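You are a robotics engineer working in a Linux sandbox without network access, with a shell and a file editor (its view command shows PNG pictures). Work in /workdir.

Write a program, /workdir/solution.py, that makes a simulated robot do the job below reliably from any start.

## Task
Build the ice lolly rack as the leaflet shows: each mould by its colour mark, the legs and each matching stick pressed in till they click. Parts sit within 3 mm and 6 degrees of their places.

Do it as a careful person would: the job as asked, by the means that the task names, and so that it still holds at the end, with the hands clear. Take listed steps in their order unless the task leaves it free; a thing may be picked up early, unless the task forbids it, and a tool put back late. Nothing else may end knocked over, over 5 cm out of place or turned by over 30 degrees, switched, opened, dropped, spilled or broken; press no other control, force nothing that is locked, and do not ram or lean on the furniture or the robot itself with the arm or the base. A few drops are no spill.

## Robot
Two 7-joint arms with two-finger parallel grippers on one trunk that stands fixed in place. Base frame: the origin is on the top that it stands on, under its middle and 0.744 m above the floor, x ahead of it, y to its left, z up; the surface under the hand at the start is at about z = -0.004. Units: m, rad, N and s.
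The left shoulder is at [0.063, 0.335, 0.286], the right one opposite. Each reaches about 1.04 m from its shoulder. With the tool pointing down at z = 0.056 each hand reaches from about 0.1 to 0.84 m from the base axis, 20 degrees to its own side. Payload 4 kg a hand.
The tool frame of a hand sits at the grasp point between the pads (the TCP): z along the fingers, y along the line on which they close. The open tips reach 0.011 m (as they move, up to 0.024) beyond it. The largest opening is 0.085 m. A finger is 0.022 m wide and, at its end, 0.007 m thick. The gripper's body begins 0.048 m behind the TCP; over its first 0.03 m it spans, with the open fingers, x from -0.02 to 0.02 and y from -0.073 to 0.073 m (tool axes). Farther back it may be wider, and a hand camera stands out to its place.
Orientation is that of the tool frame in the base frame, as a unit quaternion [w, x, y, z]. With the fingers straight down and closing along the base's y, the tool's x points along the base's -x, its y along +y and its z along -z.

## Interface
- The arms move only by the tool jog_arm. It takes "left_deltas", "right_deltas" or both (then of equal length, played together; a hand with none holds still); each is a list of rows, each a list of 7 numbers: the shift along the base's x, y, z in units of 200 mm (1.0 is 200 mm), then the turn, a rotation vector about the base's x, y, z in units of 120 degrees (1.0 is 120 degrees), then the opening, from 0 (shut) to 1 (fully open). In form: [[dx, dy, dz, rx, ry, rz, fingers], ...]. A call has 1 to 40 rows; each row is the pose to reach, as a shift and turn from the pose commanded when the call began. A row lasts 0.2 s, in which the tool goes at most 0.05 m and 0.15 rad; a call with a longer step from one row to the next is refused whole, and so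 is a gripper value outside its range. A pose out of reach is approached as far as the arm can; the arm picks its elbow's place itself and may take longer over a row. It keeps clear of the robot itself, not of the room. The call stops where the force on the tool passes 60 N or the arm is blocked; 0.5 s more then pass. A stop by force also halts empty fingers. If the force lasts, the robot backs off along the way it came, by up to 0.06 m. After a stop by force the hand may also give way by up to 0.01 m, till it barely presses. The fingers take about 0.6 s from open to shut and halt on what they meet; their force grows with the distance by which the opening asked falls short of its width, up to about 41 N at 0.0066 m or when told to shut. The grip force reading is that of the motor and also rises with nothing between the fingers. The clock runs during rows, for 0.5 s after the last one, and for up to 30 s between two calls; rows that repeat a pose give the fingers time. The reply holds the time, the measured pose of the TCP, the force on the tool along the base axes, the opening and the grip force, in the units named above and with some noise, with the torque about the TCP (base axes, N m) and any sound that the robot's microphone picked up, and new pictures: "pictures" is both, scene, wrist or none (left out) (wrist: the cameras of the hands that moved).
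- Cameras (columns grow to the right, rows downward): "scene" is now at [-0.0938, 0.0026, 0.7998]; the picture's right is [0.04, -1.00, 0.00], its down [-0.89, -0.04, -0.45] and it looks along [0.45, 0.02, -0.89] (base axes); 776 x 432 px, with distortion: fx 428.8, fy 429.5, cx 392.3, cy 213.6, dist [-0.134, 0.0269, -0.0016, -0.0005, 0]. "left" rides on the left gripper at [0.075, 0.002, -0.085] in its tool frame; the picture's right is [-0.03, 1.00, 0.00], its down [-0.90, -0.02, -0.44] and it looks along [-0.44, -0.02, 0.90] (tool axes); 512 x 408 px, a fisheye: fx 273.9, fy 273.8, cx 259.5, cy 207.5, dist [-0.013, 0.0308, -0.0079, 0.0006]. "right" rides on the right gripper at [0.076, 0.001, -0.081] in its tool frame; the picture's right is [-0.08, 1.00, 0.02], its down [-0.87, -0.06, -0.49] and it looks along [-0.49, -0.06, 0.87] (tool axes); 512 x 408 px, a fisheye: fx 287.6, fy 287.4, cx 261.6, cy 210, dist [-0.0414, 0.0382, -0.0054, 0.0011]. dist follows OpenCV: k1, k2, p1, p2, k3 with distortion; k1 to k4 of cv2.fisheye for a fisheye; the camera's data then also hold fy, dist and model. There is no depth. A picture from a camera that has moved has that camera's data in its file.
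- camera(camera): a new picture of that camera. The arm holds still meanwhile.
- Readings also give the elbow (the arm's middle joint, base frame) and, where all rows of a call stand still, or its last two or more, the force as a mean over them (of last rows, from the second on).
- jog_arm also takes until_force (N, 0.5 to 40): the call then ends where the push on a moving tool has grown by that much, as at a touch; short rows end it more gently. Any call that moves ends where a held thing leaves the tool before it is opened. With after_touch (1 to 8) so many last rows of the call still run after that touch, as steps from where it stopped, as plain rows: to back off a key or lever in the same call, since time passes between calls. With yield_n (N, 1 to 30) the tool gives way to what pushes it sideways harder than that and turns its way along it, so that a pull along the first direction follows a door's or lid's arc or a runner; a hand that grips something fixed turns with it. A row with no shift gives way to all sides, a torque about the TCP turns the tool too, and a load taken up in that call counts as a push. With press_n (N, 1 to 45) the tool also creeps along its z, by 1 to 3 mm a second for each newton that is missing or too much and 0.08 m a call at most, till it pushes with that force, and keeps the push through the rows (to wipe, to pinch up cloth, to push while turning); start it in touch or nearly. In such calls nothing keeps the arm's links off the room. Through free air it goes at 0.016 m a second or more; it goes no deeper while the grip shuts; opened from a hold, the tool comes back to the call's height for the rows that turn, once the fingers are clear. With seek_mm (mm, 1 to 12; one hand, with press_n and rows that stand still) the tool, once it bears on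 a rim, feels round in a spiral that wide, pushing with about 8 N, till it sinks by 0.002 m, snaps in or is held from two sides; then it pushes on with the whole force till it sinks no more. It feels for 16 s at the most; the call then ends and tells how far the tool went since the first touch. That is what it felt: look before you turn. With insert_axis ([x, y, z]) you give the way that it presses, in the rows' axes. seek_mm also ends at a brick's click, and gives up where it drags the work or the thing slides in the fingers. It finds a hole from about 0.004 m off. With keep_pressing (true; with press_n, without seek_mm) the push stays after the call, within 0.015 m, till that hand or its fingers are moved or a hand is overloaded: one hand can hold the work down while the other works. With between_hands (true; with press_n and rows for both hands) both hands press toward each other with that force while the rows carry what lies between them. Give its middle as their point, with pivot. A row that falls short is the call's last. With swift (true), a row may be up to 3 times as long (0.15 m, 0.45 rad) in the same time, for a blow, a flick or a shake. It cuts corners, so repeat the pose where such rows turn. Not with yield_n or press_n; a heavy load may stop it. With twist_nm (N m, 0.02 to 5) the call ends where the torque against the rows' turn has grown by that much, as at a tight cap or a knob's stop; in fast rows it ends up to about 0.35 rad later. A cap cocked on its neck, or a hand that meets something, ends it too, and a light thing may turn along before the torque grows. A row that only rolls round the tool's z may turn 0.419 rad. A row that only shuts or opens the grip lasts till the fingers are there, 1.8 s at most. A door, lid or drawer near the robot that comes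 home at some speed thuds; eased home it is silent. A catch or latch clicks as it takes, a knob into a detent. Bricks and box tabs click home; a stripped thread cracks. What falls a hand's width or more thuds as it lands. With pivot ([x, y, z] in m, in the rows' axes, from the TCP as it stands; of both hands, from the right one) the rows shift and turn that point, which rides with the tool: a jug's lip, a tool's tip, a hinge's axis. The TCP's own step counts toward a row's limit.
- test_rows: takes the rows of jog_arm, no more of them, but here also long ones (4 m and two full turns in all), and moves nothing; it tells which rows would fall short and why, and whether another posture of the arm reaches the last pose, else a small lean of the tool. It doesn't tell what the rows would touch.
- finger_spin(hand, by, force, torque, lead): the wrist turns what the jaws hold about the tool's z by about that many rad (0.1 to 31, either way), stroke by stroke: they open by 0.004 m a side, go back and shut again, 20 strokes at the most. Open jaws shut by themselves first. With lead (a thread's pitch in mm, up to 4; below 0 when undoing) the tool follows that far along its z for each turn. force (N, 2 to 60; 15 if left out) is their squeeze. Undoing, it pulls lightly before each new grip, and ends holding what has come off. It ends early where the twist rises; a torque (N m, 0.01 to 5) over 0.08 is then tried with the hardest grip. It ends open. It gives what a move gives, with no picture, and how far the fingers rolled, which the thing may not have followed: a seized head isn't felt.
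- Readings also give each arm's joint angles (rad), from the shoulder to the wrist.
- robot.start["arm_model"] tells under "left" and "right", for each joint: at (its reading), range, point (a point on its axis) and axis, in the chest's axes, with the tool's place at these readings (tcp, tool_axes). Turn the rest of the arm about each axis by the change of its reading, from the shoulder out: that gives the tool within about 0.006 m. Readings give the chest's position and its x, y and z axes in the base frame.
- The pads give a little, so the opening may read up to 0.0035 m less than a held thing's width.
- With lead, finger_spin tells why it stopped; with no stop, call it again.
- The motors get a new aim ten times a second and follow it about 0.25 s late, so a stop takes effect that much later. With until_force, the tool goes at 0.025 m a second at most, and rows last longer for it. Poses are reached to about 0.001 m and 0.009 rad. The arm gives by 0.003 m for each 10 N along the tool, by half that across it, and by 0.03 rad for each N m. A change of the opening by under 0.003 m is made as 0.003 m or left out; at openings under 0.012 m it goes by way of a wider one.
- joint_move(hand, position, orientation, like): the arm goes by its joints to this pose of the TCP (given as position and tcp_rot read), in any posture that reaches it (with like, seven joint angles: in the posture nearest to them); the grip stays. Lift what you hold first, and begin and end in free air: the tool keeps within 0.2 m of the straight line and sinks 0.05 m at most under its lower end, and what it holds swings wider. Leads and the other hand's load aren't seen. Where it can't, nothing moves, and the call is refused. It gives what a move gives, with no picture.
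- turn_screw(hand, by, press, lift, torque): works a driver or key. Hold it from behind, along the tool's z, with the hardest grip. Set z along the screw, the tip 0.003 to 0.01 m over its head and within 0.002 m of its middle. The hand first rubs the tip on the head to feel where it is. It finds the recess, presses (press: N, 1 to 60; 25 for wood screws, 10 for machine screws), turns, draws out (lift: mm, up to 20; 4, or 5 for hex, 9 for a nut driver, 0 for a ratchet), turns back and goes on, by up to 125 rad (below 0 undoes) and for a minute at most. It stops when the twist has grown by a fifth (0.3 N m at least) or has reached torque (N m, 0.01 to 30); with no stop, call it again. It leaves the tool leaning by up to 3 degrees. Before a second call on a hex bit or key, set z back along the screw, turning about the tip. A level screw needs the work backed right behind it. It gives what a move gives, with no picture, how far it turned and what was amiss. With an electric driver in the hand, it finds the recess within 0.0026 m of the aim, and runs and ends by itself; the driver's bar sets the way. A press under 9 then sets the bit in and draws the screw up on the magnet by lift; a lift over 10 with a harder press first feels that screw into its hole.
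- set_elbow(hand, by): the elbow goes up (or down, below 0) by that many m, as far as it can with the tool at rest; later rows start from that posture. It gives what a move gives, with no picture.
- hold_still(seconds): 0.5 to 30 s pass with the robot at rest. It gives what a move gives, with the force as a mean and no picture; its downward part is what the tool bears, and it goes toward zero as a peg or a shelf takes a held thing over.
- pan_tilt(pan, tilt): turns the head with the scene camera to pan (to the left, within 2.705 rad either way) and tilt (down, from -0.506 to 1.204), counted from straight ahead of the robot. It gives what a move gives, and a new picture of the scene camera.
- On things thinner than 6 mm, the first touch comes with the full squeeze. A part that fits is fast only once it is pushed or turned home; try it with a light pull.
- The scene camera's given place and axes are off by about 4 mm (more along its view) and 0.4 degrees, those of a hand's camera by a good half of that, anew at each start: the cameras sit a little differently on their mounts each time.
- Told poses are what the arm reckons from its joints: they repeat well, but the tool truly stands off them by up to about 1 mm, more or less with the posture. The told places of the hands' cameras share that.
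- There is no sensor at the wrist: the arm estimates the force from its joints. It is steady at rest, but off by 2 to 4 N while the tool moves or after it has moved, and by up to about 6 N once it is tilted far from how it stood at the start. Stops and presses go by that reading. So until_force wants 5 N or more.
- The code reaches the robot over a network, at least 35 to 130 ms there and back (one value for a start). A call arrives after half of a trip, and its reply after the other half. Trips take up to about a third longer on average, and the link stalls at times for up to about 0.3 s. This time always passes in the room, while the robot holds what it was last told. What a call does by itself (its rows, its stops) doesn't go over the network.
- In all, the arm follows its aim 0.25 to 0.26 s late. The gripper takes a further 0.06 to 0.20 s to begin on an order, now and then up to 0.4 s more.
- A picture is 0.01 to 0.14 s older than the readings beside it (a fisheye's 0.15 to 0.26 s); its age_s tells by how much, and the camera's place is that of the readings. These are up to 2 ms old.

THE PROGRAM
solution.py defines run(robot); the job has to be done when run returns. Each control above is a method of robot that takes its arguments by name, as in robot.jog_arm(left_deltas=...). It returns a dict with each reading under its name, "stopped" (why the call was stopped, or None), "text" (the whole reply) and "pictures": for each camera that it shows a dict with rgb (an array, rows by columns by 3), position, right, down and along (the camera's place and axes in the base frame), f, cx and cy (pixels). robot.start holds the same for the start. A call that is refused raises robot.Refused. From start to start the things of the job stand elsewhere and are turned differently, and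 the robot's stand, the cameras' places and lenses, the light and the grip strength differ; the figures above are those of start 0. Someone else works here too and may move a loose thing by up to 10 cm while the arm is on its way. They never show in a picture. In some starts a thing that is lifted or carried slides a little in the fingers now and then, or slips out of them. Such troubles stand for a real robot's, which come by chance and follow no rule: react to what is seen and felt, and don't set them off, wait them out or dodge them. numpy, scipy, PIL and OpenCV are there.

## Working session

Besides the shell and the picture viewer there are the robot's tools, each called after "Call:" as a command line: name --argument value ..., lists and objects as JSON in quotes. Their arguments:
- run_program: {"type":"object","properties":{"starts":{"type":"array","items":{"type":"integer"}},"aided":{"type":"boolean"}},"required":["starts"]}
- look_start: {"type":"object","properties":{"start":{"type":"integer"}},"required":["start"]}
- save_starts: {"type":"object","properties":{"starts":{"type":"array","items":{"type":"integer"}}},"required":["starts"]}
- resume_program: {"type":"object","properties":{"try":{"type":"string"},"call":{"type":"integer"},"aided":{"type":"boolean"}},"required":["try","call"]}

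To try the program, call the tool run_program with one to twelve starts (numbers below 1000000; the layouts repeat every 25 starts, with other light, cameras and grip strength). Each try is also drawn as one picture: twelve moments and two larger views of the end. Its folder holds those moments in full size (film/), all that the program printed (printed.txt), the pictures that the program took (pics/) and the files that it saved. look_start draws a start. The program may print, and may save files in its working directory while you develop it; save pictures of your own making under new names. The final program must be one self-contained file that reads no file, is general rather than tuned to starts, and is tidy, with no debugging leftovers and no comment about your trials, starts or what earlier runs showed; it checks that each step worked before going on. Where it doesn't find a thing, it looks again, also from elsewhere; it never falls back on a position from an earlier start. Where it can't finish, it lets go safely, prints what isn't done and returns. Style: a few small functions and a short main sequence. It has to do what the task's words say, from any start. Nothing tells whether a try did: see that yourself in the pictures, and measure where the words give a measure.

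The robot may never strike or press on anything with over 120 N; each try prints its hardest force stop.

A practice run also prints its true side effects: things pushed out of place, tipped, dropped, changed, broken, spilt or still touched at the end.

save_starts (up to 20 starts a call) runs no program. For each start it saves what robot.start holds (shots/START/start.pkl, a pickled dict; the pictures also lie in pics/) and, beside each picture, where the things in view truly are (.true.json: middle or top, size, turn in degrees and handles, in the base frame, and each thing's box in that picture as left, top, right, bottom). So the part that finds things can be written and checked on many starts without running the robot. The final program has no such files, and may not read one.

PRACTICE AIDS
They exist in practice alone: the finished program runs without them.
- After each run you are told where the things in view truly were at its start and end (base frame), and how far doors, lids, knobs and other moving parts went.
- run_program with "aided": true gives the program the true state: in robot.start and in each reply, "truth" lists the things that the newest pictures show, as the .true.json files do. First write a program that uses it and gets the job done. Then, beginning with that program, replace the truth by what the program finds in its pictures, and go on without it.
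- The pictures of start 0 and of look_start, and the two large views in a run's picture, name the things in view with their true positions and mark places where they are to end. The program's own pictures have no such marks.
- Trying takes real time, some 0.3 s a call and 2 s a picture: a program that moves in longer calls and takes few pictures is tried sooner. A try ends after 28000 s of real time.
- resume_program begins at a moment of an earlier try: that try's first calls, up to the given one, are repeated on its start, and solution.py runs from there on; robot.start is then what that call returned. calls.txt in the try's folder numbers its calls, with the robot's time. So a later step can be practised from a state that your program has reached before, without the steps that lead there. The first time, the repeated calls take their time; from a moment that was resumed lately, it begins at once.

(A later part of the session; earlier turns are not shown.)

```bash
cd /workdir && cat p6_*.py p7_*.py debug.py
```

```text
# ---------------------------------------------------------------- choosing a grip

PLAY = 10 * MM          # by which the fingers open wider than what they take
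CARRY = {"left": 2, "right": 2.4}   # the cost of a grip that only serves to lay a part down elsewhere


@dataclass
class Grip:
    """A way to take a part: the tool's pose, the width between the pads, and how bad a way it is."""

    hand: Hand
    tool: np.ndarray
    width: float
    cost: float
    purpose: str            # what can be done with the part then: "seat", "pass" or "carry"


def by_tips(tips, width):
    return tips @ pose((0, 0, -tip_reach(width)))


def seating_pose(hand, part, hold):
    """The tool's pose when the part sits in its place, the easier way round."""
    return min((part.place @ level((0, 0, 0), turn) @ inv(hold) for turn in part.turns),
               key=lambda tool: hand.strain(tool, part.entry + 0.03))


def top_grips(part, hands):
    """Ways to take a standing part so that it can be put straight in."""
    for hand, flip, pitch, roll in product(hands, (0, np.pi), np.arange(-3, 4) * 0.17, (0, -0.12, 0.12)):
        tips = pose((0, 0, part.tips + 11 * MM * abs(pitch)), (roll, pitch, 0)) @ downward((0, 0, 0), flip)
        hold = inv(by_tips(tips, part.width))
        tool = part.frame @ inv(hold)
        strain = hand.strain(tool, 0.09) + hand.strain(seating_pose(hand, part, squared(hold)), part.entry + 0.03)
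        crossing = max(0, hand.side * (part.place[1, 3] - tool[1, 3]))
        yield Grip(hand, tool, part.width, strain + abs(pitch) + 5 * abs(roll) + 3 * crossing, "seat")


def pinches(part, hands):
    """Ways to pinch a lying part from above."""
    corners = part.corners
    for (rank, along), skew, pitch, shallow in product(enumerate(part.pinches), (0, -0.5, 0.5), np.arange(-3, 4) * 0.22, (0, 1)):
        at = apply(part.frame, (0, 0, along))
        at[2] = max(at[2] - (4 if shallow else 10) * MM, corners[:, 2].min() + (1.5 + 11 * abs(pitch)) * MM)
        tips = level(at, bearing(part.frame[:, 2]) + skew) @ pose(turn=(0, pitch, 0))
        x, y, z = apply(inv(tips), corners).T
        held = y[(np.abs(x) < 7 * MM) & (z > 0)]
        if len(held) < 4 or np.ptp(held) > OPEN - 2 * MM:
            continue
        for hand, flip in product(hands, (0, np.pi)):
            tool = by_tips(tips @ downward((0, (held.min() + held.max()) / 2, 0), flip), np.ptp(held))
            dip = -tool[:3, 2] @ part.frame[:3, 2]
            passes = (hand.name == "left" and not (skew or flip) and -0.36 < dip < 0.26
                      and part.passing[0] <= along <= part.passing[1])
            cost = 0.08 * rank + abs(pitch) + 2 * abs(skew) + 0.7 * shallow + (3 * max(dip, 0) if passes else CARRY[hand.name])
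            yield Grip(hand, tool, np.ptp(held), cost + hand.strain(tool, 0.15), "pass" if passes else "carry")


def brim_pinches(part, hands):
    """Ways to pinch a lying part's brim by its faces, for which no room is needed beside it."""
    axis = part.frame[:3, 2]
    tips = level(part.frame[:3, 3], bearing(axis)) @ pose(turn=(0, tilt_of(part.frame) - np.pi / 2, 0))
    for hand, flip, pitch in product(hands if part.brim else (), (-np.pi / 2, np.pi / 2), (0, -0.2, 0.2)):
        tool = by_tips(tips @ downward((-MM, 0, part.brim), flip) @ pose(turn=(0, pitch, 0)), part.brim)
        yield Grip(hand, tool, part.brim, 0.9 + abs(pitch) + CARRY[hand.name] + hand.strain(tool, 0.15), "carry")


def squared(hold):
    """The hold after the pads have turned the part square to them and centred it."""
    axis = max(hold[:3, :3].T, key=lambda axis: abs(axis[1]))
    hold = pose(turn=np.cross(axis, (0, np.sign(axis[1]), 0))) @ hold
    return moved_to(hold, hold[:3, 3] * (1, 0, 1))


def crowding(scene, tool, width):
    """How near the gripper comes to things and to the walls on its way down."""
    shape = gripper(min(width + PLAY, OPEN))
    gap = min(scene.clearance(shape, raised(tool, by)) for by in (0, 0.025, 0.05, 0.08))
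    points = apply(tool, shape.points)
    overhang = norm(scene.indoors(points) - points, axis=1).max()
    return np.inf if gap < -1.5 * MM or overhang > 0.03 else 2 * max(0, 1 - gap / (5 * MM)) ** 2 + 50 * overhang


def best_grip(scene, part, hands):
    """The grip that costs least; one like a grip that has been tried costs more."""
    best = Grip(None, None, 0, np.inf, None)
    grips = top_grips(part, hands) if part.stands else [*pinches(part, hands), *brim_pinches(part, hands)]
    for grip in sorted(grips, key=lambda grip: grip.cost):
        if grip.cost >= best.cost:
            break
        grip.cost += sum(norm(tool - grip.tool) < 0.1 and apart(tool, grip.tool) < 5 * MM for tool in part.tried)
        grip.cost += crowding(scene, grip.tool, grip.width)
        best = min(best, grip, key=lambda grip: grip.cost)
    return best


def chosen_grip(scene, part):
    grip = best_grip(scene, part, scene.free_hands)
    if grip.hand is None:
        raise Failed(f"there is no room to take the {part.name}")
    return grip
# ---------------------------------------------------------------- the job

TRIES = 6
MEETING = np.array([0.44, -0.19, 0.39])     # where one hand passes a part to the other


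def still_there(scene, part, views):
    tilt = part.look.tilt / 3 if part.stands else 0.05
    return scene.check(part, views, (0.005, 0.005, 0.001, tilt, tilt, 0.15))


def inspect(scene, part):
    """Takes a close look at a part from two sides, and searches for it if it is not there."""
    if part.frame is not None:
        grip, at = best_grip(scene, part, scene.free_hands), part.frame[:3, 3]
        if grip.hand:
            twist = grip.hand.posture(grip.tool)[1]
            views = [scene.look_at(grip.hand, at, twist - np.copysign(off, twist), 0) for off in (1.5, 0)]
            if still_there(scene, part, views):
                return
    scene.search(part)


def grasp(part, grip):
    """Comes down on the part, shuts the fingers and checks that they have it."""
    hand = grip.hand
    part.tried.append(grip.tool)
    hand.set_jaws(grip.width + PLAY)
    hand.go(raised(grip.tool, 0.05))
    if hand.feel(grip.tool) > 6 * MM:
        raise Failed(f"something is in the way to the {part.name}")
    if hand.reply["stopped"]:
        hand.go(raised(hand.aim, 1.5 * MM))
    hand.set_jaws(0)
    if not 2 * MM < hand.opening < grip.width + 8 * MM:
        hand.set_jaws(grip.width + PLAY)
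        raise Failed(f"the fingers missed the {part.name}")
    hand.part, hand.hold = part, squared(inv(hand.tool) @ part.frame)
    hand.purpose = grip.purpose if abs(hand.opening - grip.width) < 4 * MM else "carry"


def way_out(stand, part, tool):
    """The level shift that draws a lying part out from under the stick stand."""
    x, y, z = apply(inv(stand.frame), part.corners).T
    length, width, _ = stand.bulk.solids[0].hull.max_bound
    side = np.sign(apply(inv(stand.frame), tool[:3, 3])[1])
    under = (np.abs(x) < length) & (z < 0)
    return stand.frame[:3, 1] * side * np.max(width + 0.01 - side * y[under], initial=0)


def pick(scene, part):
    """Takes a part from the table after a close look at it; gives the hand that has it."""
    inspect(scene, part)
    grip = chosen_grip(scene, part)
    hand = grip.hand
    scene.approach(hand, hand.overhead(grip.tool, scene.table + HOVER))
    grasp(part, grip)
    if not part.stands and scene.stand.frame is not None:
        lifted = raised(hand.aim, 0.01)
        hand.follow([lifted, pose(way_out(scene.stand, part, hand.aim)) @ lifted], 5 * MM, until_force=10)
    hand.follow([raised(hand.aim, 0.07)], 0.015)
    hand.rise()
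    return hand


def resting_pose(scene, hand):
    """The tool's pose that sets its part on a free place; what lies is turned to suit the left hand."""
    part = hand.part
    if part is scene.plate:
        return part.tried[-1]
    spot = scene.free_spot(part, [hand] if part.stands else [hand, scene.left])
    low, high = part.corners.min(0), part.corners.max(0)
    outward = bearing(spot - scene.left.shoulder) - bearing(part.frame[:, 2])
    centred = pose(-np.append((low + high)[:2] / 2, low[2])) @ hand.aim
    return min((level(spot, outward + turn) @ centred for turn in (0, -1.5, 1.5)),
               key=lambda tool: hand.strain(tool) + crowding(scene, raised(tool, 5 * MM), hand.opening))


def lay_down(scene, hand):
    """Puts down what the hand holds, and looks how it has come to rest."""
    part, tool = hand.part, resting_pose(scene, hand)
    scene.approach(hand, raised(tool, 0.03))
    hand.feel(raised(tool, -3 * MM if part.stands else 3 * MM))
    hand.release()
    scene.search(part)


def take_over(scene, part):
    """The right hand takes the upright part from the left one, and backs away with it or without."""
    left, right = scene.hands
    right.travel(raised(chosen_grip(scene, part).tool, 0.07))
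    try:
        if not still_there(scene, part, [right.look()]):
            raise Failed(f"the {part.name} has turned in the fingers")
        grasp(part, chosen_grip(scene, part))
        left.part = None
        left.set_jaws(left.opening + 0.02)
    finally:
        clear = raised(right.aim, 0 if right.part else max(0, MEETING[2] + 0.08 - right.aim[2, 3]))
        right.go(clear, pose(np.append(left.tool[:2, 2], 0) * 0.12) @ clear)


def hand_over(scene):
    """The left hand turns its part upright for the right one; if that fails, the part is to be laid down."""
    left, right = scene.hands
    outward, upright = bearing(MEETING - left.shoulder), inv(left.hold)
    ready = moved_to(level((0, 0, 0), outward - bearing(left.aim[:, 0])) @ left.aim,
                     apply(level(MEETING, outward), (-0.14, 0, -0.06)))
    left.purpose, right.jaws = "carry", OPEN
    right.travel(downward(right.shoulder + (0.25, 0, 0.2), 0))
    left.travel(ready)
    try:
        left.swing(level(MEETING, outward - bearing(upright[:, 2])) @ upright, 3)
        take_over(scene, left.part)
    finally:
        left.swing(ready, 3)


def holder(scene, part):
    return next((hand for hand in scene.hands if hand.part is part), None)


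def fetch(scene, part):
    """Gets a part into a hand so that it can be seated; gives that hand."""
    for _ in range(7):
        hand = holder(scene, part)
        if hand is None:
            pick(scene, part)
        elif hand.purpose == "seat":
            return hand
        elif hand.purpose == "pass":
            hand_over(scene)
        else:
            lay_down(scene, hand)
    raise Failed(f"the {part.name} cannot be stood up")


def line_up(scene, hand):
    """Holds the part over its place, looks at both, and gives the tool's pose that seats it."""
    part = hand.part
    scene.approach(hand, raised(seating_pose(hand, part, hand.hold), part.entry + 0.03))
    views = [hand.look()]
    scene.check(part, views, (0.002, 0, 0.001, 0, 0.01, 0), hand.tool[:3, :3])
    hand.hold = inv(hand.tool) @ part.frame
    scene.check(part.anchor, views, (0.003, 0.003, 0, 0, 0, 0.03))
    return seating_pose(hand, part, hand.hold)


def enter(hand, tool):
    """Lowers the held part; where it bears on the rim, feels for the way in, here and a little along it."""
    part = hand.part
    rim = tool[2, 3] + part.entry - 6 * MM
    for along in (0, 3, -3, 6, -6):
        aim = pose(part.place[:3, 0] * along * MM) @ tool
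        hand.go(raised(aim, part.entry + 8 * MM))
        hand.feel(raised(aim, -5 * MM))
        if not hand.clicked and hand.tool[2, 3] > rim:
            hand.press(10, seek_mm=4)
        if hand.clicked or hand.tool[2, 3] <= rim:
            return
        hand.go(raised(hand.aim, 0.01))
    raise Failed(f"the {part.name} does not go in")


def insert(hand, tool):
    """Puts the held part in and presses it till it clicks; tells whether it sits."""
    part = hand.part
    enter(hand, tool)
    if not part.clicks:
        return hand.tool[2, 3] - tool[2, 3] < 6 * MM
    for force in (18, 30, 45):
        if not hand.clicked:
            hand.press(force)
    clicked = hand.clicked
    hand.press(1)
    return clicked


def sits_well(scene, hand, part):
    """Looks whether a part that does not click stands square in its place."""
    hand.jaws = OPEN
    hand.go(hand.overhead(hand.aim, scene.table + HOVER))
    views = [hand.look()]
    scene.check(part.anchor, views, (0.003, 0.003, 0, 0, 0, 0.03))
    seen = scene.check(part, views, (0.003, 0.003, 0, 0, 0, 0.1))
    shift, turn = change(part.place, part.frame)
    return seen and norm(shift) < 4 * MM and abs(wrap(turn[2], np.pi)) < np.radians(4.5)


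def build_in(scene, part):
    hand = fetch(scene, part)
    if not insert(hand, line_up(scene, hand)):
        raise Failed(f"the {part.name} did not go home")
    part.built, part.frame = True, part.place
    hand.release()
    if part.mouth and not sits_well(scene, hand, part):
        part.built = False
        raise Failed(f"the {part.name} does not sit well")


def hemmed_in(scene, part, piece):
    """Whether a loose part lies where that piece goes, or would be hard to take afterwards."""
    gap = part.gap(piece.bulk, piece.place)
    if not 8 * MM < gap < 0.08:
        return gap < 0.08
    before = best_grip(scene, part, scene.hands)
    scene.things.append(replace(piece, frame=piece.place))
    after = best_grip(scene, part, scene.hands)
    scene.things.pop()
    return after.cost > max(before.cost + 0.5, 3.5)


def in_way(scene, part, piece):
    """Whether a loose part has to be moved before that piece is lifted and built in."""
    caught = part.stands and piece is scene.plate and piece.frame is not None and any(
        part.gap(piece.bulk, raised(piece.frame, by)) < 3 * MM for by in np.arange(0, 0.1, 0.02))
    return caught or hemmed_in(scene, part, scene.site if part.stands or piece is scene.plate else piece)


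def make_room(scene, piece):
    """Moves away what is in the way of a leg or the plate; holds the plate up if it lies over the leg's socket."""
    plate = scene.plate
    covered = plate.frame is not None and plate.gap(piece.bulk, piece.place) < 8 * MM
    for part in scene.moulds + scene.sticks:
        if holder(scene, part):
            lay_down(scene, holder(scene, part))
        elif part.frame is not None and in_way(scene, part, plate if covered else piece):
            if best_grip(scene, part, scene.free_hands).hand:
                lay_down(scene, pick(scene, part))
    if covered:
        fetch(scene, plate)


def attempt(scene, step, *arguments, done=lambda: False):
    """Does a step, and does it again where it fails."""
    for remaining in reversed(range(TRIES)):
        try:
            for hand in scene.hands:
                hand.rise()
            return None if done() else step(scene, *arguments)
        except (Failed, scene.left.robot.Refused) as trouble:
            if not remaining:
                raise
            print(f"{trouble}; trying again")


def withdraw(scene):
    """Puts down what a hand still holds, and lifts both hands clear."""
    for hand in scene.hands:
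        if hand.part:
            lay_down(scene, hand)
        hand.rise()


def run(robot):
    scene = Scene(robot)
    try:
        attempt(scene, Scene.survey)
        for part in scene.parts:
            if not scene.plate.built:
                attempt(scene, make_room, part)
            attempt(scene, build_in, part, done=lambda: part.built)
    except (Failed, robot.Refused) as trouble:
        missing = [part.name for part in scene.parts if not part.built]
        print(f"stopped, as {trouble}; not built in: {', '.join(missing) or 'any part'}")
    with suppress(Failed, robot.Refused):
        attempt(scene, withdraw)
# ======== debug wrapper
import pickle as _pk, time as _time, traceback as _tb, sys as _sys
np.set_printoptions(suppress=True, precision=4, linewidth=200)
_D = {'n': 0, 'calls': 0, 'truth': {}, 'clock': 0, 'scene': None}
def _log(*a):
    with open('log.txt', 'a') as f: _print(f"[{_D['calls']} {_D['clock']:.0f}]", *a, file=f)
_print = print
def print(*a): _log('PRINT', *a)
def _p(F): return 'None' if F is None else f"({F[0,3]*1e3:.1f},{F[1,3]*1e3:.1f},{F[2,3]*1e3:.1f} yaw {np.degrees(bearing(F[:,0])):.1f} tilt {np.degrees(tilt_of(F)):.1f})"
def _err(thing, F=None):
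    F = thing.frame if F is None else F
    if F is None: return ''
    pts = thing.bulk.points; c = apply(F, (pts.min(0) + pts.max(0)) / 2)
    ts = [t for t in _D['truth'].values() if thing.name in t['name']]
    if not ts: return ''
    t = min(ts, key=lambda t: norm(c - t['centre']))
    return f"err {((c - t['centre']) * 1e3).round(1)} dyaw {wrap(np.degrees(bearing(F[:,0])) - t.get('turn', t.get('yaw', 0)), 90):.1f} truetilt {t.get('tilt')} age {_D['n'] - t['n']}"
class _Robot:
    def __init__(s, r): s._r = r; s.start = r.start; s.Refused = r.Refused; _D['last'] = r.start
    def __getattr__(s, name):
        def call(**kw):
            try: rep = getattr(s._r, name)(**kw)
            except s.Refused as e: _log('   REFUSED', name, str(e)[:200], _D['last'][kw.get('hand', 'left') + '_joint angles']); raise
            _D['calls'] += 1; _D['clock'] = rep.get('clock', 0)
            if rep.get('truth'):
                if any('leg' in t['name'] for t in rep['truth']):
                    new = [t for t in rep['truth'] if 'leg' in t['name']]
                    if len(new) == 2: _D['truth'] = {k: t for k, t in _D['truth'].items() if 'leg' not in t['name']}
                for t in rep['truth']: _D['truth'][t['name'], round(t['centre'][1], 2) if 'leg' in t['name'] else 0] = dict(t, n=_D['n'] + 1)
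            h = kw.get('hand') or ('left' if 'left_deltas' in kw else 'right')
            opts = {k: v for k, v in kw.items() if 'deltas' not in k and k not in ('pictures', 'insert_axis')}
            if name == 'set_elbow': _log('   set_elbow', h, _D['last'][h + '_elbow'], '->', rep[h + '_elbow'], np.subtract(rep[h + '_position'], _D['last'][h + '_position']) * 1e3, rep['stopped'])
            elif name == 'joint_move': _log('   joint_move', h, _D['last'][h + '_joint angles'], '->', rep[h + '_joint angles'], (np.subtract(rep[h + '_position'], kw['position']) * 1e3).round(1), rep['stopped'])
            elif opts or rep.get('stopped') or rep.get('heard'):
                _log('  ', h, opts, 'pos', rep[h + '_position'], 'F', rep[h + '_ft_force'], 'open', rep[h + '_opening'], 'heard', rep.get('heard'), str(rep.get('stopped')).split('): ')[-1].split('; the comm')[0].replace('the force on the tool changed by as much as was asked', 'TOUCH'))
            if h == 'right' and _D['scene'] and rep['right_elbow'][1] < _D['scene'].middle[1] - 0.53: _log('   ELBOW', rep['right_elbow'], _D['scene'].middle)
            _D['last'] = rep
            return rep
        return call
def _wrap(owner, name, after=None, before=None):
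    g = globals(); old = getattr(owner, name) if owner else g[name]
    def new(*a, **k):
        if before: before(*a, **k)
        t = _time.time(); out = old(*a, **k); _D['dt'] = _time.time() - t
        if after: after(out, *a, **k)
        return out
    setattr(owner, name, new) if owner else g.__setitem__(name, new)
def _state():
    sc = _D['scene']
    return dict(things=[(t.name, t.frame, t.built) for t in sc.things], table=sc.table, middle=sc.middle, size=_D.get('size'),
                hands={h.name: dict(error=h.camera_error, part=sc.things.index(h.part) if h.part else None, hold=h.hold, grip=h.jaws, purpose=h.purpose, aim=h.aim) for h in sc.hands})
def _looked(view, hand):
    P = dict(hand.reply['pictures'][hand.name]); P['rgb'] = cv2.imencode('.png', P['rgb'])[1]
    P.update(tool=hand.tool, opening=hand.opening, hand=hand.name, truth=hand.reply.get('truth'), state=_state(), call=_D['calls'])
    _D['n'] += 1; view.n = _D['n']; _pk.dump(P, open(f"v{_D['n']:03d}.pkl", 'wb'))
    _log('  view', _D['n'], hand.name, _p(hand.tool))
_wrap(Hand, 'look', _looked)
_wrap(Hand, 'calibrate', lambda o, h, v: _log('calib', h.name, h.camera_error * 1e3))
def _played(ok, hand, frames, **k):
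    if not ok and not k.get('until_force') and not k.get('press_n'): _log('   SHORT', hand.name, 'want', _p(frames[-1]), 'got', _p(hand.tool), hand.reply[hand.name + '_joint angles'], [l for l in hand.reply['text'].split('\n') if not l.startswith(('left_', 'right_', 'chest', 'clock', 'head'))])
_wrap(Hand, 'play', _played)
_wrap(Scene, '__init__', lambda o, s, r: _D.update(scene=s))
_wrap(Scene, 'measure_base', lambda o, s, *a: (_D.update(size=o), _log('base', o, _p(s.base.frame), 'table', s.table)))
_wrap(Scene, 'map_ground', lambda o, s, *a: _pk.dump((s.bare, s.spots), open('ground.pkl', 'wb')))
def _fitted(m, shape, frame, views, *a, **k):
    who = _sys._getframe(2).f_code.co_name
    if who in ('recognise', '<listcomp>', 'calibrate') or not _D['scene']: return
    if who == 'check': who = _sys._getframe(3).f_code.co_name
    if who == 'still_there': who = _sys._getframe(4).f_code.co_name
    th = [t for t in _D['scene'].things if shape in [l.shape for l in (t.look, t.fallen, t.mouth) if l]]
    d, r = change(frame, m.frame)
    _log('  fit', who, th[0].name if th else '?', f'sup {m.support:.2f} seen {m.seen:.0f}', 'moved', (d * 1e3).round(1), np.degrees(r).round(1), _err(th[0], m.frame) if th else '')
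_wrap(None, 'fit', _fitted)
_wrap(None, 'recognise', lambda m, look, *a: [_log('  recognise', th.name, 'FALLEN' * (look is th.fallen), f"sup {m.support:.2f} seen {m.seen:.0f}", _p(m.frame), _err(th, m.frame), f"{_D['dt']:.1f}s") for th in _D['scene'].things if look is th.look or look is th.fallen])
_wrap(None, 'best_grip', lambda g, sc, part, *a: _log('  grip', part.name, 'NONE') if g.hand is None else _log('  grip', part.name, g.hand.name, _p(g.tool), f"w {g.width*1e3:.1f} cost {g.cost:.2f} crowd {crowding(sc, g.tool, g.width):.2f} {g.purpose} at {(apply(inv(part.frame) @ g.tool, (0, 0, .024)) * 1e3).round()} {_D['dt']:.1f}s"))
_wrap(None, 'grasp', lambda o, part, g: _log('  grasped', part.name, g.hand.opening, 'expected', round(g.width, 4)))
for _n in ('build_in', 'hand_over', 'lay_down', 'line_up', 'make_room'):
    _wrap(None, _n, before=lambda sc, *a, _n=_n: _log(_n.upper(), *[getattr(x, 'name', x) for x in a]))
_run = run
def run(robot):
    try: _run(_Robot(robot))
    except Exception: _log(_tb.format_exc()); _print('CRASH')
    _log('END')
```

```bash
cd /workdir && cat brief.py lg.sh; python brief.py 019 | cut -c1-170 | head -120
```

```text
import sys,glob,re
for d in sorted(sum([glob.glob('/workdir/runs/'+a+'*') for a in sys.argv[1:]],[])):
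    L=open(d+'/log.txt').read().split('\n'); print('==',d.split('/')[-1],L[-2][:60],'handovers',sum('HAND_OVER' in l for l in L),'laydowns',sum('LAY_DOWN' in l for l in L))
    cur=''
    for l in L:
        if 'BUILD_IN' in l: cur=l.split('BUILD_IN')[1]
        if any(k in l for k in ('PRINT','REFUSED','SHORT','ELBOW','Error','blocked','left the tool','thud','passed')): print('  ',cur,'|',re.sub(r', "(left|right) joints allow.*','',l)[:330])
# lg.sh run from to : log lines between call numbers
awk -v a=$2 -v b=$3 '{n=substr($1,2)+0; if(n>=a&&n<=b)print}' /workdir/runs/$1*/log.txt | grep -v "${4:-zzzz}" | cut -c1-${5:-200}
== 019_start105 [627 1312] END handovers 6 laydowns 8
    blue stick | [414 829]    REFUSED joint_move it found no way there; nothing moved [0.887, 0.274, -0.045, 2.257, 0.017, -0.651, 0.005]
    blue stick | [417 838] PRINT it found no way there; nothing moved; trying again
    blue stick | [452 914]    REFUSED joint_move it found no way there; nothing moved [0.911, 0.262, -0.017, 2.255, 0.028, -0.641, -0.01]
    blue stick | [455 923] PRINT it found no way there; nothing moved; trying again
    blue stick | [491 1004]    REFUSED joint_move it found no way there; nothing moved [0.899, 0.283, -0.033, 2.264, 0.021, -0.661, 0.002]
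    blue stick | [494 1012] PRINT it found no way there; nothing moved; trying again
    blue stick | [530 1094]    REFUSED joint_move it found no way there; nothing moved [0.894, 0.279, -0.038, 2.257, 0.023, -0.642, -0.009]
    blue stick | [533 1103] PRINT it found no way there; nothing moved; trying again
    blue stick | [569 1180]    REFUSED joint_move it found no way there; nothing moved [0.869, 0.187, -0.065, 2.084, 0.04, -0.18, -0.026]
    blue stick | [572 1189] PRINT it found no way there; nothing moved; trying again
    blue stick | [606 1265]    REFUSED joint_move it found no way there; nothing moved [0.908, 0.307, -0.028, 2.278, 0.009, -0.709, 0.003]
    blue stick | [609 1274] PRINT stopped, as it found no way there; nothing moved; not built in: blue stick, purple stick, pink stick, red stick, orange stick, yellow st
== 019_start106 [473 1048] END handovers 0 laydowns 1
    purple stick | [406 834] PRINT something is in the way to the purple stick; trying again
    purple stick | [412 852] PRINT there is no room to take the purple stick; trying again
    purple stick | [427 898] PRINT something is in the way to the purple stick; trying again
    purple stick | [439 935] PRINT the fingers missed the purple stick; trying again
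    purple stick | [451 972] PRINT the fingers missed the purple stick; trying again
    purple stick | [472 1046] PRINT stopped, as something is in the way to the purple stick; not built in: purple stick, pink stick, red stick, orange stick, yellow stick
== 019_start107 [667 1387] END handovers 6 laydowns 8
    leg | [124 292] PRINT the fingers missed the pink stick; trying again
    purple stick | [452 915]    REFUSED joint_move it found no way there; nothing moved [0.906, 0.251, -0.031, 2.236, 0.003, -0.586, 0.009]
    purple stick | [455 924] PRINT it found no way there; nothing moved; trying again
    purple stick | [492 1004]    REFUSED joint_move it found no way there; nothing moved [0.908, 0.253, -0.028, 2.243, 0.009, -0.604, 0.0]
    purple stick | [495 1012] PRINT it found no way there; nothing moved; trying again
    purple stick | [530 1086]    REFUSED joint_move it found no way there; nothing moved [0.922, 0.272, -0.014, 2.262, 0.007, -0.668, 0.0]
    purple stick | [533 1095] PRINT it found no way there; nothing moved; trying again
    purple stick | [569 1170]    REFUSED joint_move it found no way there; nothing moved [0.901, 0.262, -0.038, 2.255, 0.002, -0.651, 0.014]
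    purple stick | [572 1179] PRINT it found no way there; nothing moved; trying again
    purple stick | [607 1254]    REFUSED joint_move it found no way there; nothing moved [0.92, 0.29, -0.014, 2.276, 0.016, -0.71, 0.002]
    purple stick | [610 1262] PRINT it found no way there; nothing moved; trying again
    purple stick | [647 1343]    REFUSED joint_move it found no way there; nothing moved [0.913, 0.246, -0.021, 2.239, 0.01, -0.595, -0.002]
    purple stick | [650 1351] PRINT stopped, as it found no way there; nothing moved; not built in: purple stick, pink stick, red stick, orange stick, yellow stick, green
== 019_start108 [731 1577] END handovers 6 laydowns 6
    teal stick | [349 707]    REFUSED joint_move it found no way there; nothing moved [0.899, 0.255, -0.035, 2.238, 0.014, -0.586, 0.0]
    teal stick | [352 715] PRINT it found no way there; nothing moved; trying again
    teal stick | [387 792]    REFUSED joint_move it found no way there; nothing moved [0.913, 0.281, -0.017, 2.269, 0.021, -0.686, -0.009]
    teal stick | [390 800] PRINT it found no way there; nothing moved; trying again
    teal stick | [425 877]    REFUSED joint_move it found no way there; nothing moved [0.927, 0.295, -0.002, 2.278, 0.026, -0.707, -0.016]
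    teal stick | [428 886] PRINT it found no way there; nothing moved; trying again
    teal stick | [464 967]    REFUSED joint_move it found no way there; nothing moved [0.887, 0.239, -0.051, 2.224, 0.005, -0.552, 0.005]
    teal stick | [467 975] PRINT it found no way there; nothing moved; trying again
    red stick | [669 1443] PRINT the fingers missed the red stick; trying again
    red stick | [687 1492]    SHORT left want (387.9,321.5,175.3 yaw 106.9 tilt 154.8) got (386.8,325.0,178.2 yaw 107.2 tilt 154.4) [0.682, 0.415, 0.456, 1.946, 0.229, 1.
    red stick | [688 1494]    SHORT left want (387.9,321.5,175.3 yaw 106.9 tilt 154.8) got (387.1,325.1,177.8 yaw 106.8 tilt 154.7) [0.679, 0.414, 0.454, 1.948, 0.227, 1.
    red stick | [688 1494] PRINT the left arm did not get where it should; trying again
    red stick | [689 1495]    SHORT left want (387.1,325.1,300.0 yaw 106.8 tilt 154.7) got (388.6,317.7,294.7 yaw 106.5 tilt 155.2) [0.724, 0.244, 0.464, 1.735, 0.262, 1.
    red stick | [699 1514] PRINT something is in the way to the red stick; trying again
    red stick | [708 1533]    SHORT left want (387.6,316.7,175.4 yaw 105.8 tilt 142.2) got (388.4,317.2,182.5 yaw 106.1 tilt 141.8) [0.668, 0.524, 0.274, 1.859, 0.391, 1.
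    red stick | [709 1534]    SHORT left want (387.6,316.7,175.4 yaw 105.8 tilt 142.2) got (388.5,317.2,182.0 yaw 105.4 tilt 141.9) [0.667, 0.525, 0.272, 1.859, 0.393, 1.
    red stick | [709 1534] PRINT the left arm did not get where it should; trying again
    red stick | [710 1535]    SHORT left want (388.5,317.2,300.0 yaw 105.4 tilt 141.9) got (387.2,316.3,286.2 yaw 105.6 tilt 142.7) [0.679, 0.361, 0.288, 1.705, 0.393, 1.
    red stick | [720 1555] PRINT something is in the way to the red stick; trying again
    red stick | [722 1562]    left {} pos [0.3727, 0.3672, 0.2118] F [-1.2, -0.6, 0.2] open 0.0851 heard thud None
    red stick | [730 1575] PRINT stopped, as something is in the way to the red stick; not built in: red stick, orange stick, yellow stick, green stick
== 019_start109 [841 1843] END handovers 10 laydowns 12
    blue stick | [446 930]    REFUSED joint_move it found no way there; nothing moved [0.915, 0.255, -0.016, 2.236, 0.021, -0.579, -0.009]
    blue stick | [449 939] PRINT it found no way there; nothing moved; trying again
    blue stick | [485 1024]    REFUSED joint_move it found no way there; nothing moved [0.89, 0.244, -0.047, 2.229, 0.005, -0.569, 0.007]
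    blue stick | [488 1033] PRINT it found no way there; nothing moved; trying again
    blue stick | [523 1111]    REFUSED joint_move it found no way there; nothing moved [0.916, 0.291, -0.014, 2.271, 0.023, -0.691, -0.01]
    blue stick | [526 1120] PRINT it found no way there; nothing moved; trying again
    pink stick | [627 1345]    REFUSED joint_move it found no way there; nothing moved [0.909, 0.272, -0.024, 2.255, 0.016, -0.648, 0.0]
    pink stick | [630 1353] PRINT it found no way there; nothing moved; trying again
    pink stick | [668 1439]    REFUSED joint_move it found no way there; nothing moved [0.922, 0.265, -0.014, 2.251, 0.01, -0.628, 0.0]
    pink stick | [671 1448] PRINT it found no way there; nothing moved; trying again
    pink stick | [705 1525]    REFUSED joint_move it found no way there; nothing moved [0.925, 0.258, -0.009, 2.253, 0.016, -0.637, -0.007]
    pink stick | [708 1534] PRINT it found no way there; nothing moved; trying again
    pink stick | [745 1619]    REFUSED joint_move it found no way there; nothing moved [0.909, 0.279, -0.026, 2.26, 0.014, -0.649, -0.002]
    pink stick | [748 1628] PRINT it found no way there; nothing moved; trying again
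    pink stick | [783 1706]    REFUSED joint_move it found no way there; nothing moved [0.876, 0.187, -0.059, 2.082, 0.016, -0.176, -0.002]
    pink stick | [786 1714] PRINT it found no way there; nothing moved; trying again
    pink stick | [822 1798]    REFUSED joint_move it found no way there; nothing moved [0.939, 0.29, 0.009, 2.267, 0.021, -0.667, -0.017]
    pink stick | [825 1806] PRINT stopped, as it found no way there; nothing moved; not built in: pink stick, red stick, orange stick, yellow stick, green stick
== 019_start110 [624 1352] END handovers 6 laydowns 7
    pink stick | [418 866]    REFUSED joint_move it found no way there; nothing moved [0.934, 0.271, 0.009, 2.26, 0.033, -0.656, -0.024]
    pink stick | [421 875] PRINT it found no way there; nothing moved; trying again
    pink stick | [455 953]    REFUSED joint_move it found no way there; nothing moved [0.881, 0.255, -0.052, 2.244, 0.019, -0.62, 0.002]
    pink stick | [458 962] PRINT it found no way there; nothing moved; trying again
    pink stick | [492 1040]    REFUSED joint_move it found no way there; nothing moved [0.897, 0.276, -0.035, 2.257, 0.024, -0.646, -0.003]
    pink stick | [495 1049] PRINT it found no way there; nothing moved; trying again
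    pink stick | [529 1129]    REFUSED joint_move it found no way there; nothing moved [0.888, 0.183, -0.047, 2.077, 0.031, -0.168, -0.014]
    pink stick | [532 1137] PRINT it found no way there; nothing moved; trying again
    pink stick | [566 1217]    REFUSED joint_move it found no way there; nothing moved [0.876, 0.291, -0.058, 2.265, 0.023, -0.674, 0.003]
    pink stick | [569 1226] PRINT it found no way there; nothing moved; trying again
    pink stick | [603 1304]    REFUSED joint_move it found no way there; nothing moved [0.88, 0.176, -0.054, 2.072, 0.063, -0.161, -0.044]
    pink stick | [606 1312] PRINT stopped, as it found no way there; nothing moved; not built in: pink stick, red stick, orange stick, yellow stick, green stick
== 019_start111 [850 1831] END handovers 11 laydowns 10
    blue stick | [345 698]    REFUSED joint_move it found no way there; nothing moved [0.951, 0.255, 0.021, 2.243, 0.019, -0.597, -0.016]
    blue stick | [348 706] PRINT it found no way there; nothing moved; trying again
    blue stick | [384 791]    REFUSED joint_move it found no way there; nothing moved [0.913, 0.248, -0.024, 2.234, 0.005, -0.576, 0.007]
    blue stick | [387 799] PRINT it found no way there; nothing moved; trying again
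    blue stick | [423 884]    REFUSED joint_move it found no way there; nothing moved [0.941, 0.236, 0.007, 2.229, 0.007, -0.56, -0.007]
    blue stick | [426 892] PRINT it found no way there; nothing moved; trying again
    blue stick | [463 979]    REFUSED joint_move it found no way there; nothing moved [0.92, 0.262, -0.021, 2.246, -0.01, -0.607, 0.016]
    blue stick | [466 987] PRINT it found no way there; nothing moved; trying again
    yellow stick | [636 1345]    REFUSED joint_move it found no way there; nothing moved [0.934, 0.281, -0.005, 2.274, -0.002, -0.7, 0.0]
    yellow stick | [639 1354] PRINT it found no way there; nothing moved; trying again
    yellow stick | [674 1431]    REFUSED joint_move it found no way there; nothing moved [0.906, 0.279, -0.033, 2.265, 0.002, -0.684, 0.007]
    yellow stick | [677 1439] PRINT it found no way there; nothing moved; trying again
    yellow stick | [712 1517]    REFUSED joint_move it found no way there; nothing moved [0.92, 0.271, -0.017, 2.265, 0.003, -0.682, 0.005]
    yellow stick | [715 1526] PRINT it found no way there; nothing moved; trying again
    yellow stick | [752 1609]    REFUSED joint_move it found no way there; nothing moved [0.948, 0.276, 0.01, 2.26, 0.002, -0.654, -0.005]
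    yellow stick | [755 1617] PRINT it found no way there; nothing moved; trying again
    yellow stick | [790 1694]    REFUSED joint_move it found no way there; nothing moved [0.96, 0.182, 0.026, 2.089, 0.033, -0.19, -0.033]
    yellow stick | [793 1702] PRINT it found no way there; nothing moved; trying again
    yellow stick | [830 1785]    REFUSED joint_move it found no way there; nothing moved [0.92, 0.293, -0.023, 2.271, -0.007, -0.688, 0.012]
    yellow stick | [833 1794] PRINT stopped, as it found no way there; nothing moved; not built in: yellow stick, green stick
== 019_start112 [629 1380] END handovers 6 laydowns 7
    pink stick | [416 885]    REFUSED joint_move it found no way there; nothing moved [0.915, 0.255, -0.016, 2.236, 0.026, -0.585, -0.012]
    pink stick | [419 893] PRINT it found no way there; nothing moved; trying again
    pink stick | [453 972]    REFUSED joint_move it found no way there; nothing moved [0.899, 0.278, -0.035, 2.264, 0.017, -0.672, 0.0]
    pink stick | [456 980] PRINT it found no way there; nothing moved; trying again
    pink stick | [491 1060]    REFUSED joint_move it found no way there; nothing moved [0.944, 0.264, 0.012, 2.26, 0.016, -0.66, -0.009]
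    pink stick | [494 1069] PRINT it found no way there; nothing moved; trying again
    pink stick | [528 1147]    REFUSED joint_move it found no way there; nothing moved [0.902, 0.29, -0.031, 2.271, 0.017, -0.689, -0.002]
    pink stick | [531 1156] PRINT it found no way there; nothing moved; trying again
    pink stick | [567 1236]    REFUSED joint_move it found no way there; nothing moved [0.88, 0.187, -0.058, 2.087, 0.014, -0.192, -0.005]
    pink stick | [570 1245] PRINT it found no way there; nothing moved; trying again
```

```bash
cd /workdir && python brief.py 019_start113 019_start114 019_start115 019_start116 | grep -v 'no way there' | cut -c1-200; sh lg.sh 019_start105 398 420 zzz 260; sh lg.sh 019_start109 540 580 view 260
```

```text
== 019_start113 [128 284] END handovers 0 laydowns 2
    leg | [98 232]    SHORT left want (234.7,-350.8,141.8 yaw 174.3 tilt 170.0) got (233.2,-332.7,227.9 yaw 178.0 tilt 170.3) [1.424, 1.007, 0.169, 0.492, 0.016, 1.597, 1.841] ['left hand out of reach
    leg | [98 232] PRINT the left arm did not get where it should; trying again
    leg | [100 234]    SHORT left want (234.7,-350.8,141.8 yaw 174.3 tilt 170.0) got (233.7,-335.1,226.0 yaw 178.0 tilt 170.3) [1.422, 1.018, 0.168, 0.476, 0.017, 1.602, 1.841] ['left hand out of reac
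    leg | [100 234] PRINT the left arm did not get where it should; trying again
    leg | [102 236]    SHORT left want (234.7,-350.8,141.8 yaw 174.3 tilt 170.0) got (233.1,-335.7,227.0 yaw 177.5 tilt 170.3) [1.422, 1.021, 0.166, 0.466, 0.019, 1.609, 1.848] ['left hand out of reac
    leg | [102 236] PRINT the left arm did not get where it should; trying again
    leg | [104 238]    SHORT left want (234.7,-350.8,141.8 yaw 174.3 tilt 170.0) got (233.1,-335.6,227.7 yaw 177.5 tilt 170.3) [1.421, 1.021, 0.164, 0.463, 0.019, 1.613, 1.848] ['left hand out of reac
    leg | [104 238] PRINT the left arm did not get where it should; trying again
    leg | [106 239]    SHORT left want (234.7,-350.8,141.8 yaw 174.3 tilt 170.0) got (233.1,-335.7,227.7 yaw 177.5 tilt 170.3) [1.421, 1.021, 0.164, 0.463, 0.019, 1.613, 1.848] ['left hand out of reac
    leg | [106 239] PRINT the left arm did not get where it should; trying again
    leg | [108 241]    SHORT left want (234.7,-350.8,141.8 yaw 174.3 tilt 170.0) got (233.1,-335.7,227.7 yaw 177.5 tilt 170.3) [1.421, 1.021, 0.164, 0.463, 0.019, 1.613, 1.848] ['left hand out of reac
    leg | [108 241] PRINT stopped, as the left arm did not get where it should; not built in: leg, leg, plate, teal mould, blue mould, purple mould, pink mould, red mould, orange mould, yellow mould, 
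== 019_start114 [256 630] END handovers 0 laydowns 2
    leg | [96 229]    left {} pos [0.1992, -0.0756, 0.1124] F [0.1, 0.5, -0.5] open 0.0 heard None the held thing left the tool
    leg | [96 229] PRINT the plate slipped out of the fingers; trying again
    leg | [147 360]    SHORT right want (322.5,-25.5,118.7 yaw 4.3 tilt 159.7) got (320.9,-26.4,115.9 yaw 4.7 tilt 160.5) [1.312, 0.405, 0.316, 2.19, 0.398, 0.379, -1.306] ["right joints allow a turn 
    leg | [152 381]    SHORT right want (331.6,-24.0,122.6 yaw 7.1 tilt 160.4) got (331.9,-29.3,119.5 yaw 7.6 tilt 160.4) [1.272, 0.403, 0.298, 2.169, 0.4, 0.4, -1.232] ["right joints allow a turn abo
    leg | [160 412] PRINT the leg did not go home; trying again
    leg | [162 415]    SHORT right want (320.7,-25.5,300.0 yaw 4.7 tilt 155.1) got (323.5,-30.1,299.2 yaw 5.1 tilt 155.7) [1.206, 0.072, 0.086, 1.906, 0.431, 0.984, -1.241] ["right joints allow a turn
    leg | [176 457] PRINT the leg did not go home; trying again
    leg | [177 458]    SHORT right want (324.5,-28.1,300.0 yaw 4.8 tilt 159.4) got (323.6,-34.4,296.7 yaw 5.7 tilt 160.4) [1.1, 0.08, 0.051, 1.869, 0.319, 1.009, -1.096] ["right joints allow a turn ab
    leg | [186 475] PRINT the leg did not go home; trying again
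    leg | [196 500] PRINT the leg did not go home; trying again
    leg | [206 522] PRINT the leg did not go home; trying again
    leg | [216 544] PRINT stopped, as the leg did not go home; not built in: leg, plate, teal mould, blue mould, purple mould, pink mould, red mould, orange mould, yellow mould, green mould, teal stic
== 019_start115 [879 1869] END handovers 11 laydowns 12
    leg | [94 220] PRINT the fingers missed the pink stick; trying again
    leg | [105 244]    left {} pos [0.3099, 0.2487, 0.0528] F [-1.4, -0.6, -0.9] open 0.0 heard None the held thing left the tool
    leg | [105 244]    SHORT left want (310.0,248.7,52.9 yaw -87.0 tilt 180.0) got (309.9,248.7,52.8 yaw -87.1 tilt 179.9) [0.342, 0.442, 0.042, 2.436, -0.072, 0.262, 1.286] ["left joints allow a turn
    leg | [106 245] PRINT the fingers missed the pink stick; trying again
== 019_start116 [654 1414] END handovers 6 laydowns 9
    leg | [112 292]    SHORT left want (333.8,231.1,102.1 yaw 10.7 tilt 179.2) got (333.0,230.0,99.1 yaw 10.6 tilt 179.6) [0.232, 0.344, -0.143, 2.29, 0.096, 0.518, -0.635] ["left joints allow a turn 
[399 794]   view 75 left (508.7,375.8,205.0 yaw 89.8 tilt 179.7)
[402 800]   view 76 left (508.7,375.5,205.6 yaw 4.1 tilt 179.9)
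[402 800]   fit inspect blue stick sup 0.70 seen 160 moved [-0.   0.1 -0.1] [-0.7  1.8 -0.2] err [107.8  66.3   0.8] dyaw 33.0 truetilt 106 age 12
[402 800]   grip blue stick left (469.8,373.4,35.8 yaw 3.7 tilt 180.0) w 15.1 cost 0.00 crowd 0.00 pass at [  0.  -9. -38.] 0.2s
[406 809]    left {'until_force': 8} pos [0.4695, 0.3733, 0.0361] F [0.5, -0.7, -0.6] open 0.0254 heard None None
[407 810]   grasped blue stick 0.0148 expected 0.0151
[408 812]    left {'until_force': 10} pos [0.4702, 0.373, 0.0461] F [2.3, -1.1, -0.9] open 0.0148 heard None None
[410 815] HAND_OVER
[413 825]    joint_move left [0.693, 0.513, -0.443, 1.15, 0.213, 1.525, -0.154] -> [0.911, 0.171, -0.024, 1.778, -0.005, 0.56, 0.017] [-0.1  0.1 -0.3] None
[414 829]    joint_move left [0.911, 0.171, -0.024, 1.778, -0.005, 0.56, 0.017] -> [0.887, 0.274, -0.045, 2.257, 0.017, -0.651, 0.005] [ 0.4 -0.2 -0.6] None
[414 829]    REFUSED joint_move it found no way there; nothing moved [0.887, 0.274, -0.045, 2.257, 0.017, -0.651, 0.005]
[415 832]    joint_move left [0.887, 0.274, -0.045, 2.257, 0.017, -0.651, 0.005] -> [0.866, 0.143, -0.068, 1.962, -0.028, 0.197, 0.042] [ 0.2  0.2 -0. ] None
[416 835]    joint_move left [0.866, 0.143, -0.068, 1.962, -0.028, 0.197, 0.042] -> [0.899, 0.243, -0.044, 1.585, 0.01, 0.89, 0.003] [-0.3  0.2 -0.3] None
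[417 838]    joint_move left [0.899, 0.243, -0.044, 1.585, 0.01, 0.89, 0.003] -> [0.918, 0.473, -0.035, 1.168, 0.019, 1.503, -0.003] [-0.1 -0.7 -0.4] None
[417 838] PRINT it found no way there; nothing moved; trying again
[417 838] BUILD_IN blue stick
[417 838] LAY_DOWN left
[541 1154]   recognise blue stick  sup 0.69 seen 150 (214.2,653.5,13.8 yaw 154.3 tilt 106.5) err [-81.4  97.9  -5.1] dyaw -38.7 truetilt 110 age 22 0.3s
[541 1154]   grip blue stick left (200.0,623.7,39.2 yaw 64.5 tilt 167.4) w 14.8 cost 0.22 crowd 0.00 pass at [ -0.  -9. -37.] 0.2s
[548 1171]   fit inspect blue stick sup 0.70 seen 159 moved [-0.4  0.5 -0.2] [-0.4 -0.2  0.4] err [-81.8  98.4  -5.2] dyaw -38.3 truetilt 110 age 24
[548 1171]   grip blue stick left (199.7,624.1,39.2 yaw 64.8 tilt 167.4) w 14.8 cost 0.22 crowd 0.00 pass at [ -0.  -9. -37.] 0.2s
[551 1176]    set_elbow left [0.1749, 0.4241, 0.68] -> [0.141, 0.437, 0.685] [ 0.   0.1 -0.1] None
[553 1180]    left {'until_force': 8} pos [0.1997, 0.6236, 0.0393] F [-0.1, 2.8, 0.5] open 0.0248 heard None None
[554 1182]   grasped blue stick 0.0145 expected 0.0148
[555 1183]    left {'until_force': 10} pos [0.1998, 0.6236, 0.0489] F [0.3, 0.1, -0.6] open 0.0145 heard None None
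[557 1187] HAND_OVER
[561 1199]    joint_move left [0.702, 0.728, -0.614, 0.85, 0.351, 1.873, -0.216] -> [0.915, 0.286, -0.026, 1.501, 0.009, 0.953, 0.003] [ 0.3 -0.3 -0.1] None
[562 1203]    joint_move left [0.915, 0.286, -0.026, 1.501, 0.009, 0.953, 0.003] -> [0.878, 0.185, -0.061, 2.053, 0.003, -0.117, 0.007] [0.6 0.1 0.3] None
[563 1207]    joint_move left [0.878, 0.185, -0.061, 2.053, 0.003, -0.117, 0.007] -> [0.904, 0.602, -0.03, 2.274, 0.021, -1.375, 0.014] [ 0.4 -0.  -0.1] None
[563 1207]   grip blue stick right (440.4,-190.3,426.1 yaw 35.7 tilt 179.8) w 11.0 cost 0.12 crowd 0.00 seat at [-0. -0. 12.] 0.0s
[565 1210]   fit take_over blue stick sup 0.71 seen 74 moved [-1.   0.5  0.4] [-0.1  0.1  1. ] err [ 148.4 -735.6  357.2] dyaw 23.7 truetilt 110 age 25
[565 1210]   grip blue stick right (439.5,-189.7,426.5 yaw 36.7 tilt 179.8) w 11.0 cost 0.12 crowd 0.00 seat at [ 0.  0. 12.] 0.0s
[568 1216]    right {'until_force': 8} pos [0.4392, -0.1897, 0.4265] F [1.6, -0.3, -1.0] open 0.0208 heard None None
[569 1217]   grasped blue stick 0.0107 expected 0.011
[572 1225]    joint_move left [0.904, 0.606, -0.03, 2.276, 0.021, -1.382, 0.014] -> [0.86, 0.185, -0.075, 2.051, 0.054, -0.113, -0.033] [-0.1 -0.2  0.6] None
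[573 1229]    joint_move left [0.86, 0.185, -0.075, 2.051, 0.054, -0.113, -0.033] -> [0.89, 0.286, -0.063, 1.504, 0.03, 0.948, -0.016] [-0.1 -0.2 -0.4] None
[574 1232]    joint_move left [0.89, 0.286, -0.063, 1.504, 0.03, 0.948, -0.016] -> [0.937, 0.653, -0.005, 0.878, 0.01, 1.826, 0.005] [-0.1  0.5  0.4] None
[574 1232] LINE_UP right
[578 1243]   fit line_up blue stick sup 0.52 seen 42 moved [-0.4 -0.  -0.6] [-0.  0. -0.] err [  65.5 -399.2  184.5] dyaw -8.2 truetilt 110 age 26
[578 1243]   fit line_up blue mould sup 0.76 seen 31 moved [-0.7 -0.5  0. ] [ 0.   0.  -0.2] err [-2.8  0.4 -1.3] dyaw -0.4 truetilt 0 age 0
[580 1246]    right {'until_force': 8} pos [0.3571, 0.1466, 0.1966] F [2.5, 1.9, -2.8] open 0.0107 heard None TOUCH
```

```bash
cd /workdir && grep -n -A28 'def hand_over' bak/p7_job.py; grep -n -B1 -A14 'def take_over' bak/p7_job.py
```

```text
73:def hand_over(scene):
74-    """The left hand turns its part upright, and the right one takes it from above."""
75-    left, right, part = scene.left, scene.right, scene.left.part
76-    outward, upright = bearing(MEETING - left.shoulder), inv(left.hold)
77-    right.jaws = OPEN
78-    if not part.stands:
79-        right.travel(downward(right.shoulder + (0.25, 0, 0.2), 0))
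80-        left.travel(downward(MEETING, outward) @ pose((-0.12, 0, 0.05)))
81-        left.go(moved_to(level((0, 0, 0), outward - bearing(upright[:, 2])) @ upright, MEETING))
82-    right.travel(raised(chosen_grip(scene, part).tool, 0.07))
83-    inspect(scene, right, part)
84-    grasp(part, chosen_grip(scene, part))
85-    left.part = None
86-    left.set_jaws(left.opening + 0.02)
87-    left.go(downward(MEETING, outward) @ pose((-0.25, 0, 0.03)))
88-
89-
90-def holder(scene, part):
91-    return next((hand for hand in scene.hands if hand.part is part), None)
92-
93-
94-def fetch(scene, part):
95-    """Gets a part into a hand so that it can be seated; gives that hand."""
96-    for _ in range(7):
97-        hand = holder(scene, part)
98-        if hand is None:
99-            pick(scene, part)
100-        elif hand.purpose == "seat":
101-            return hand
```

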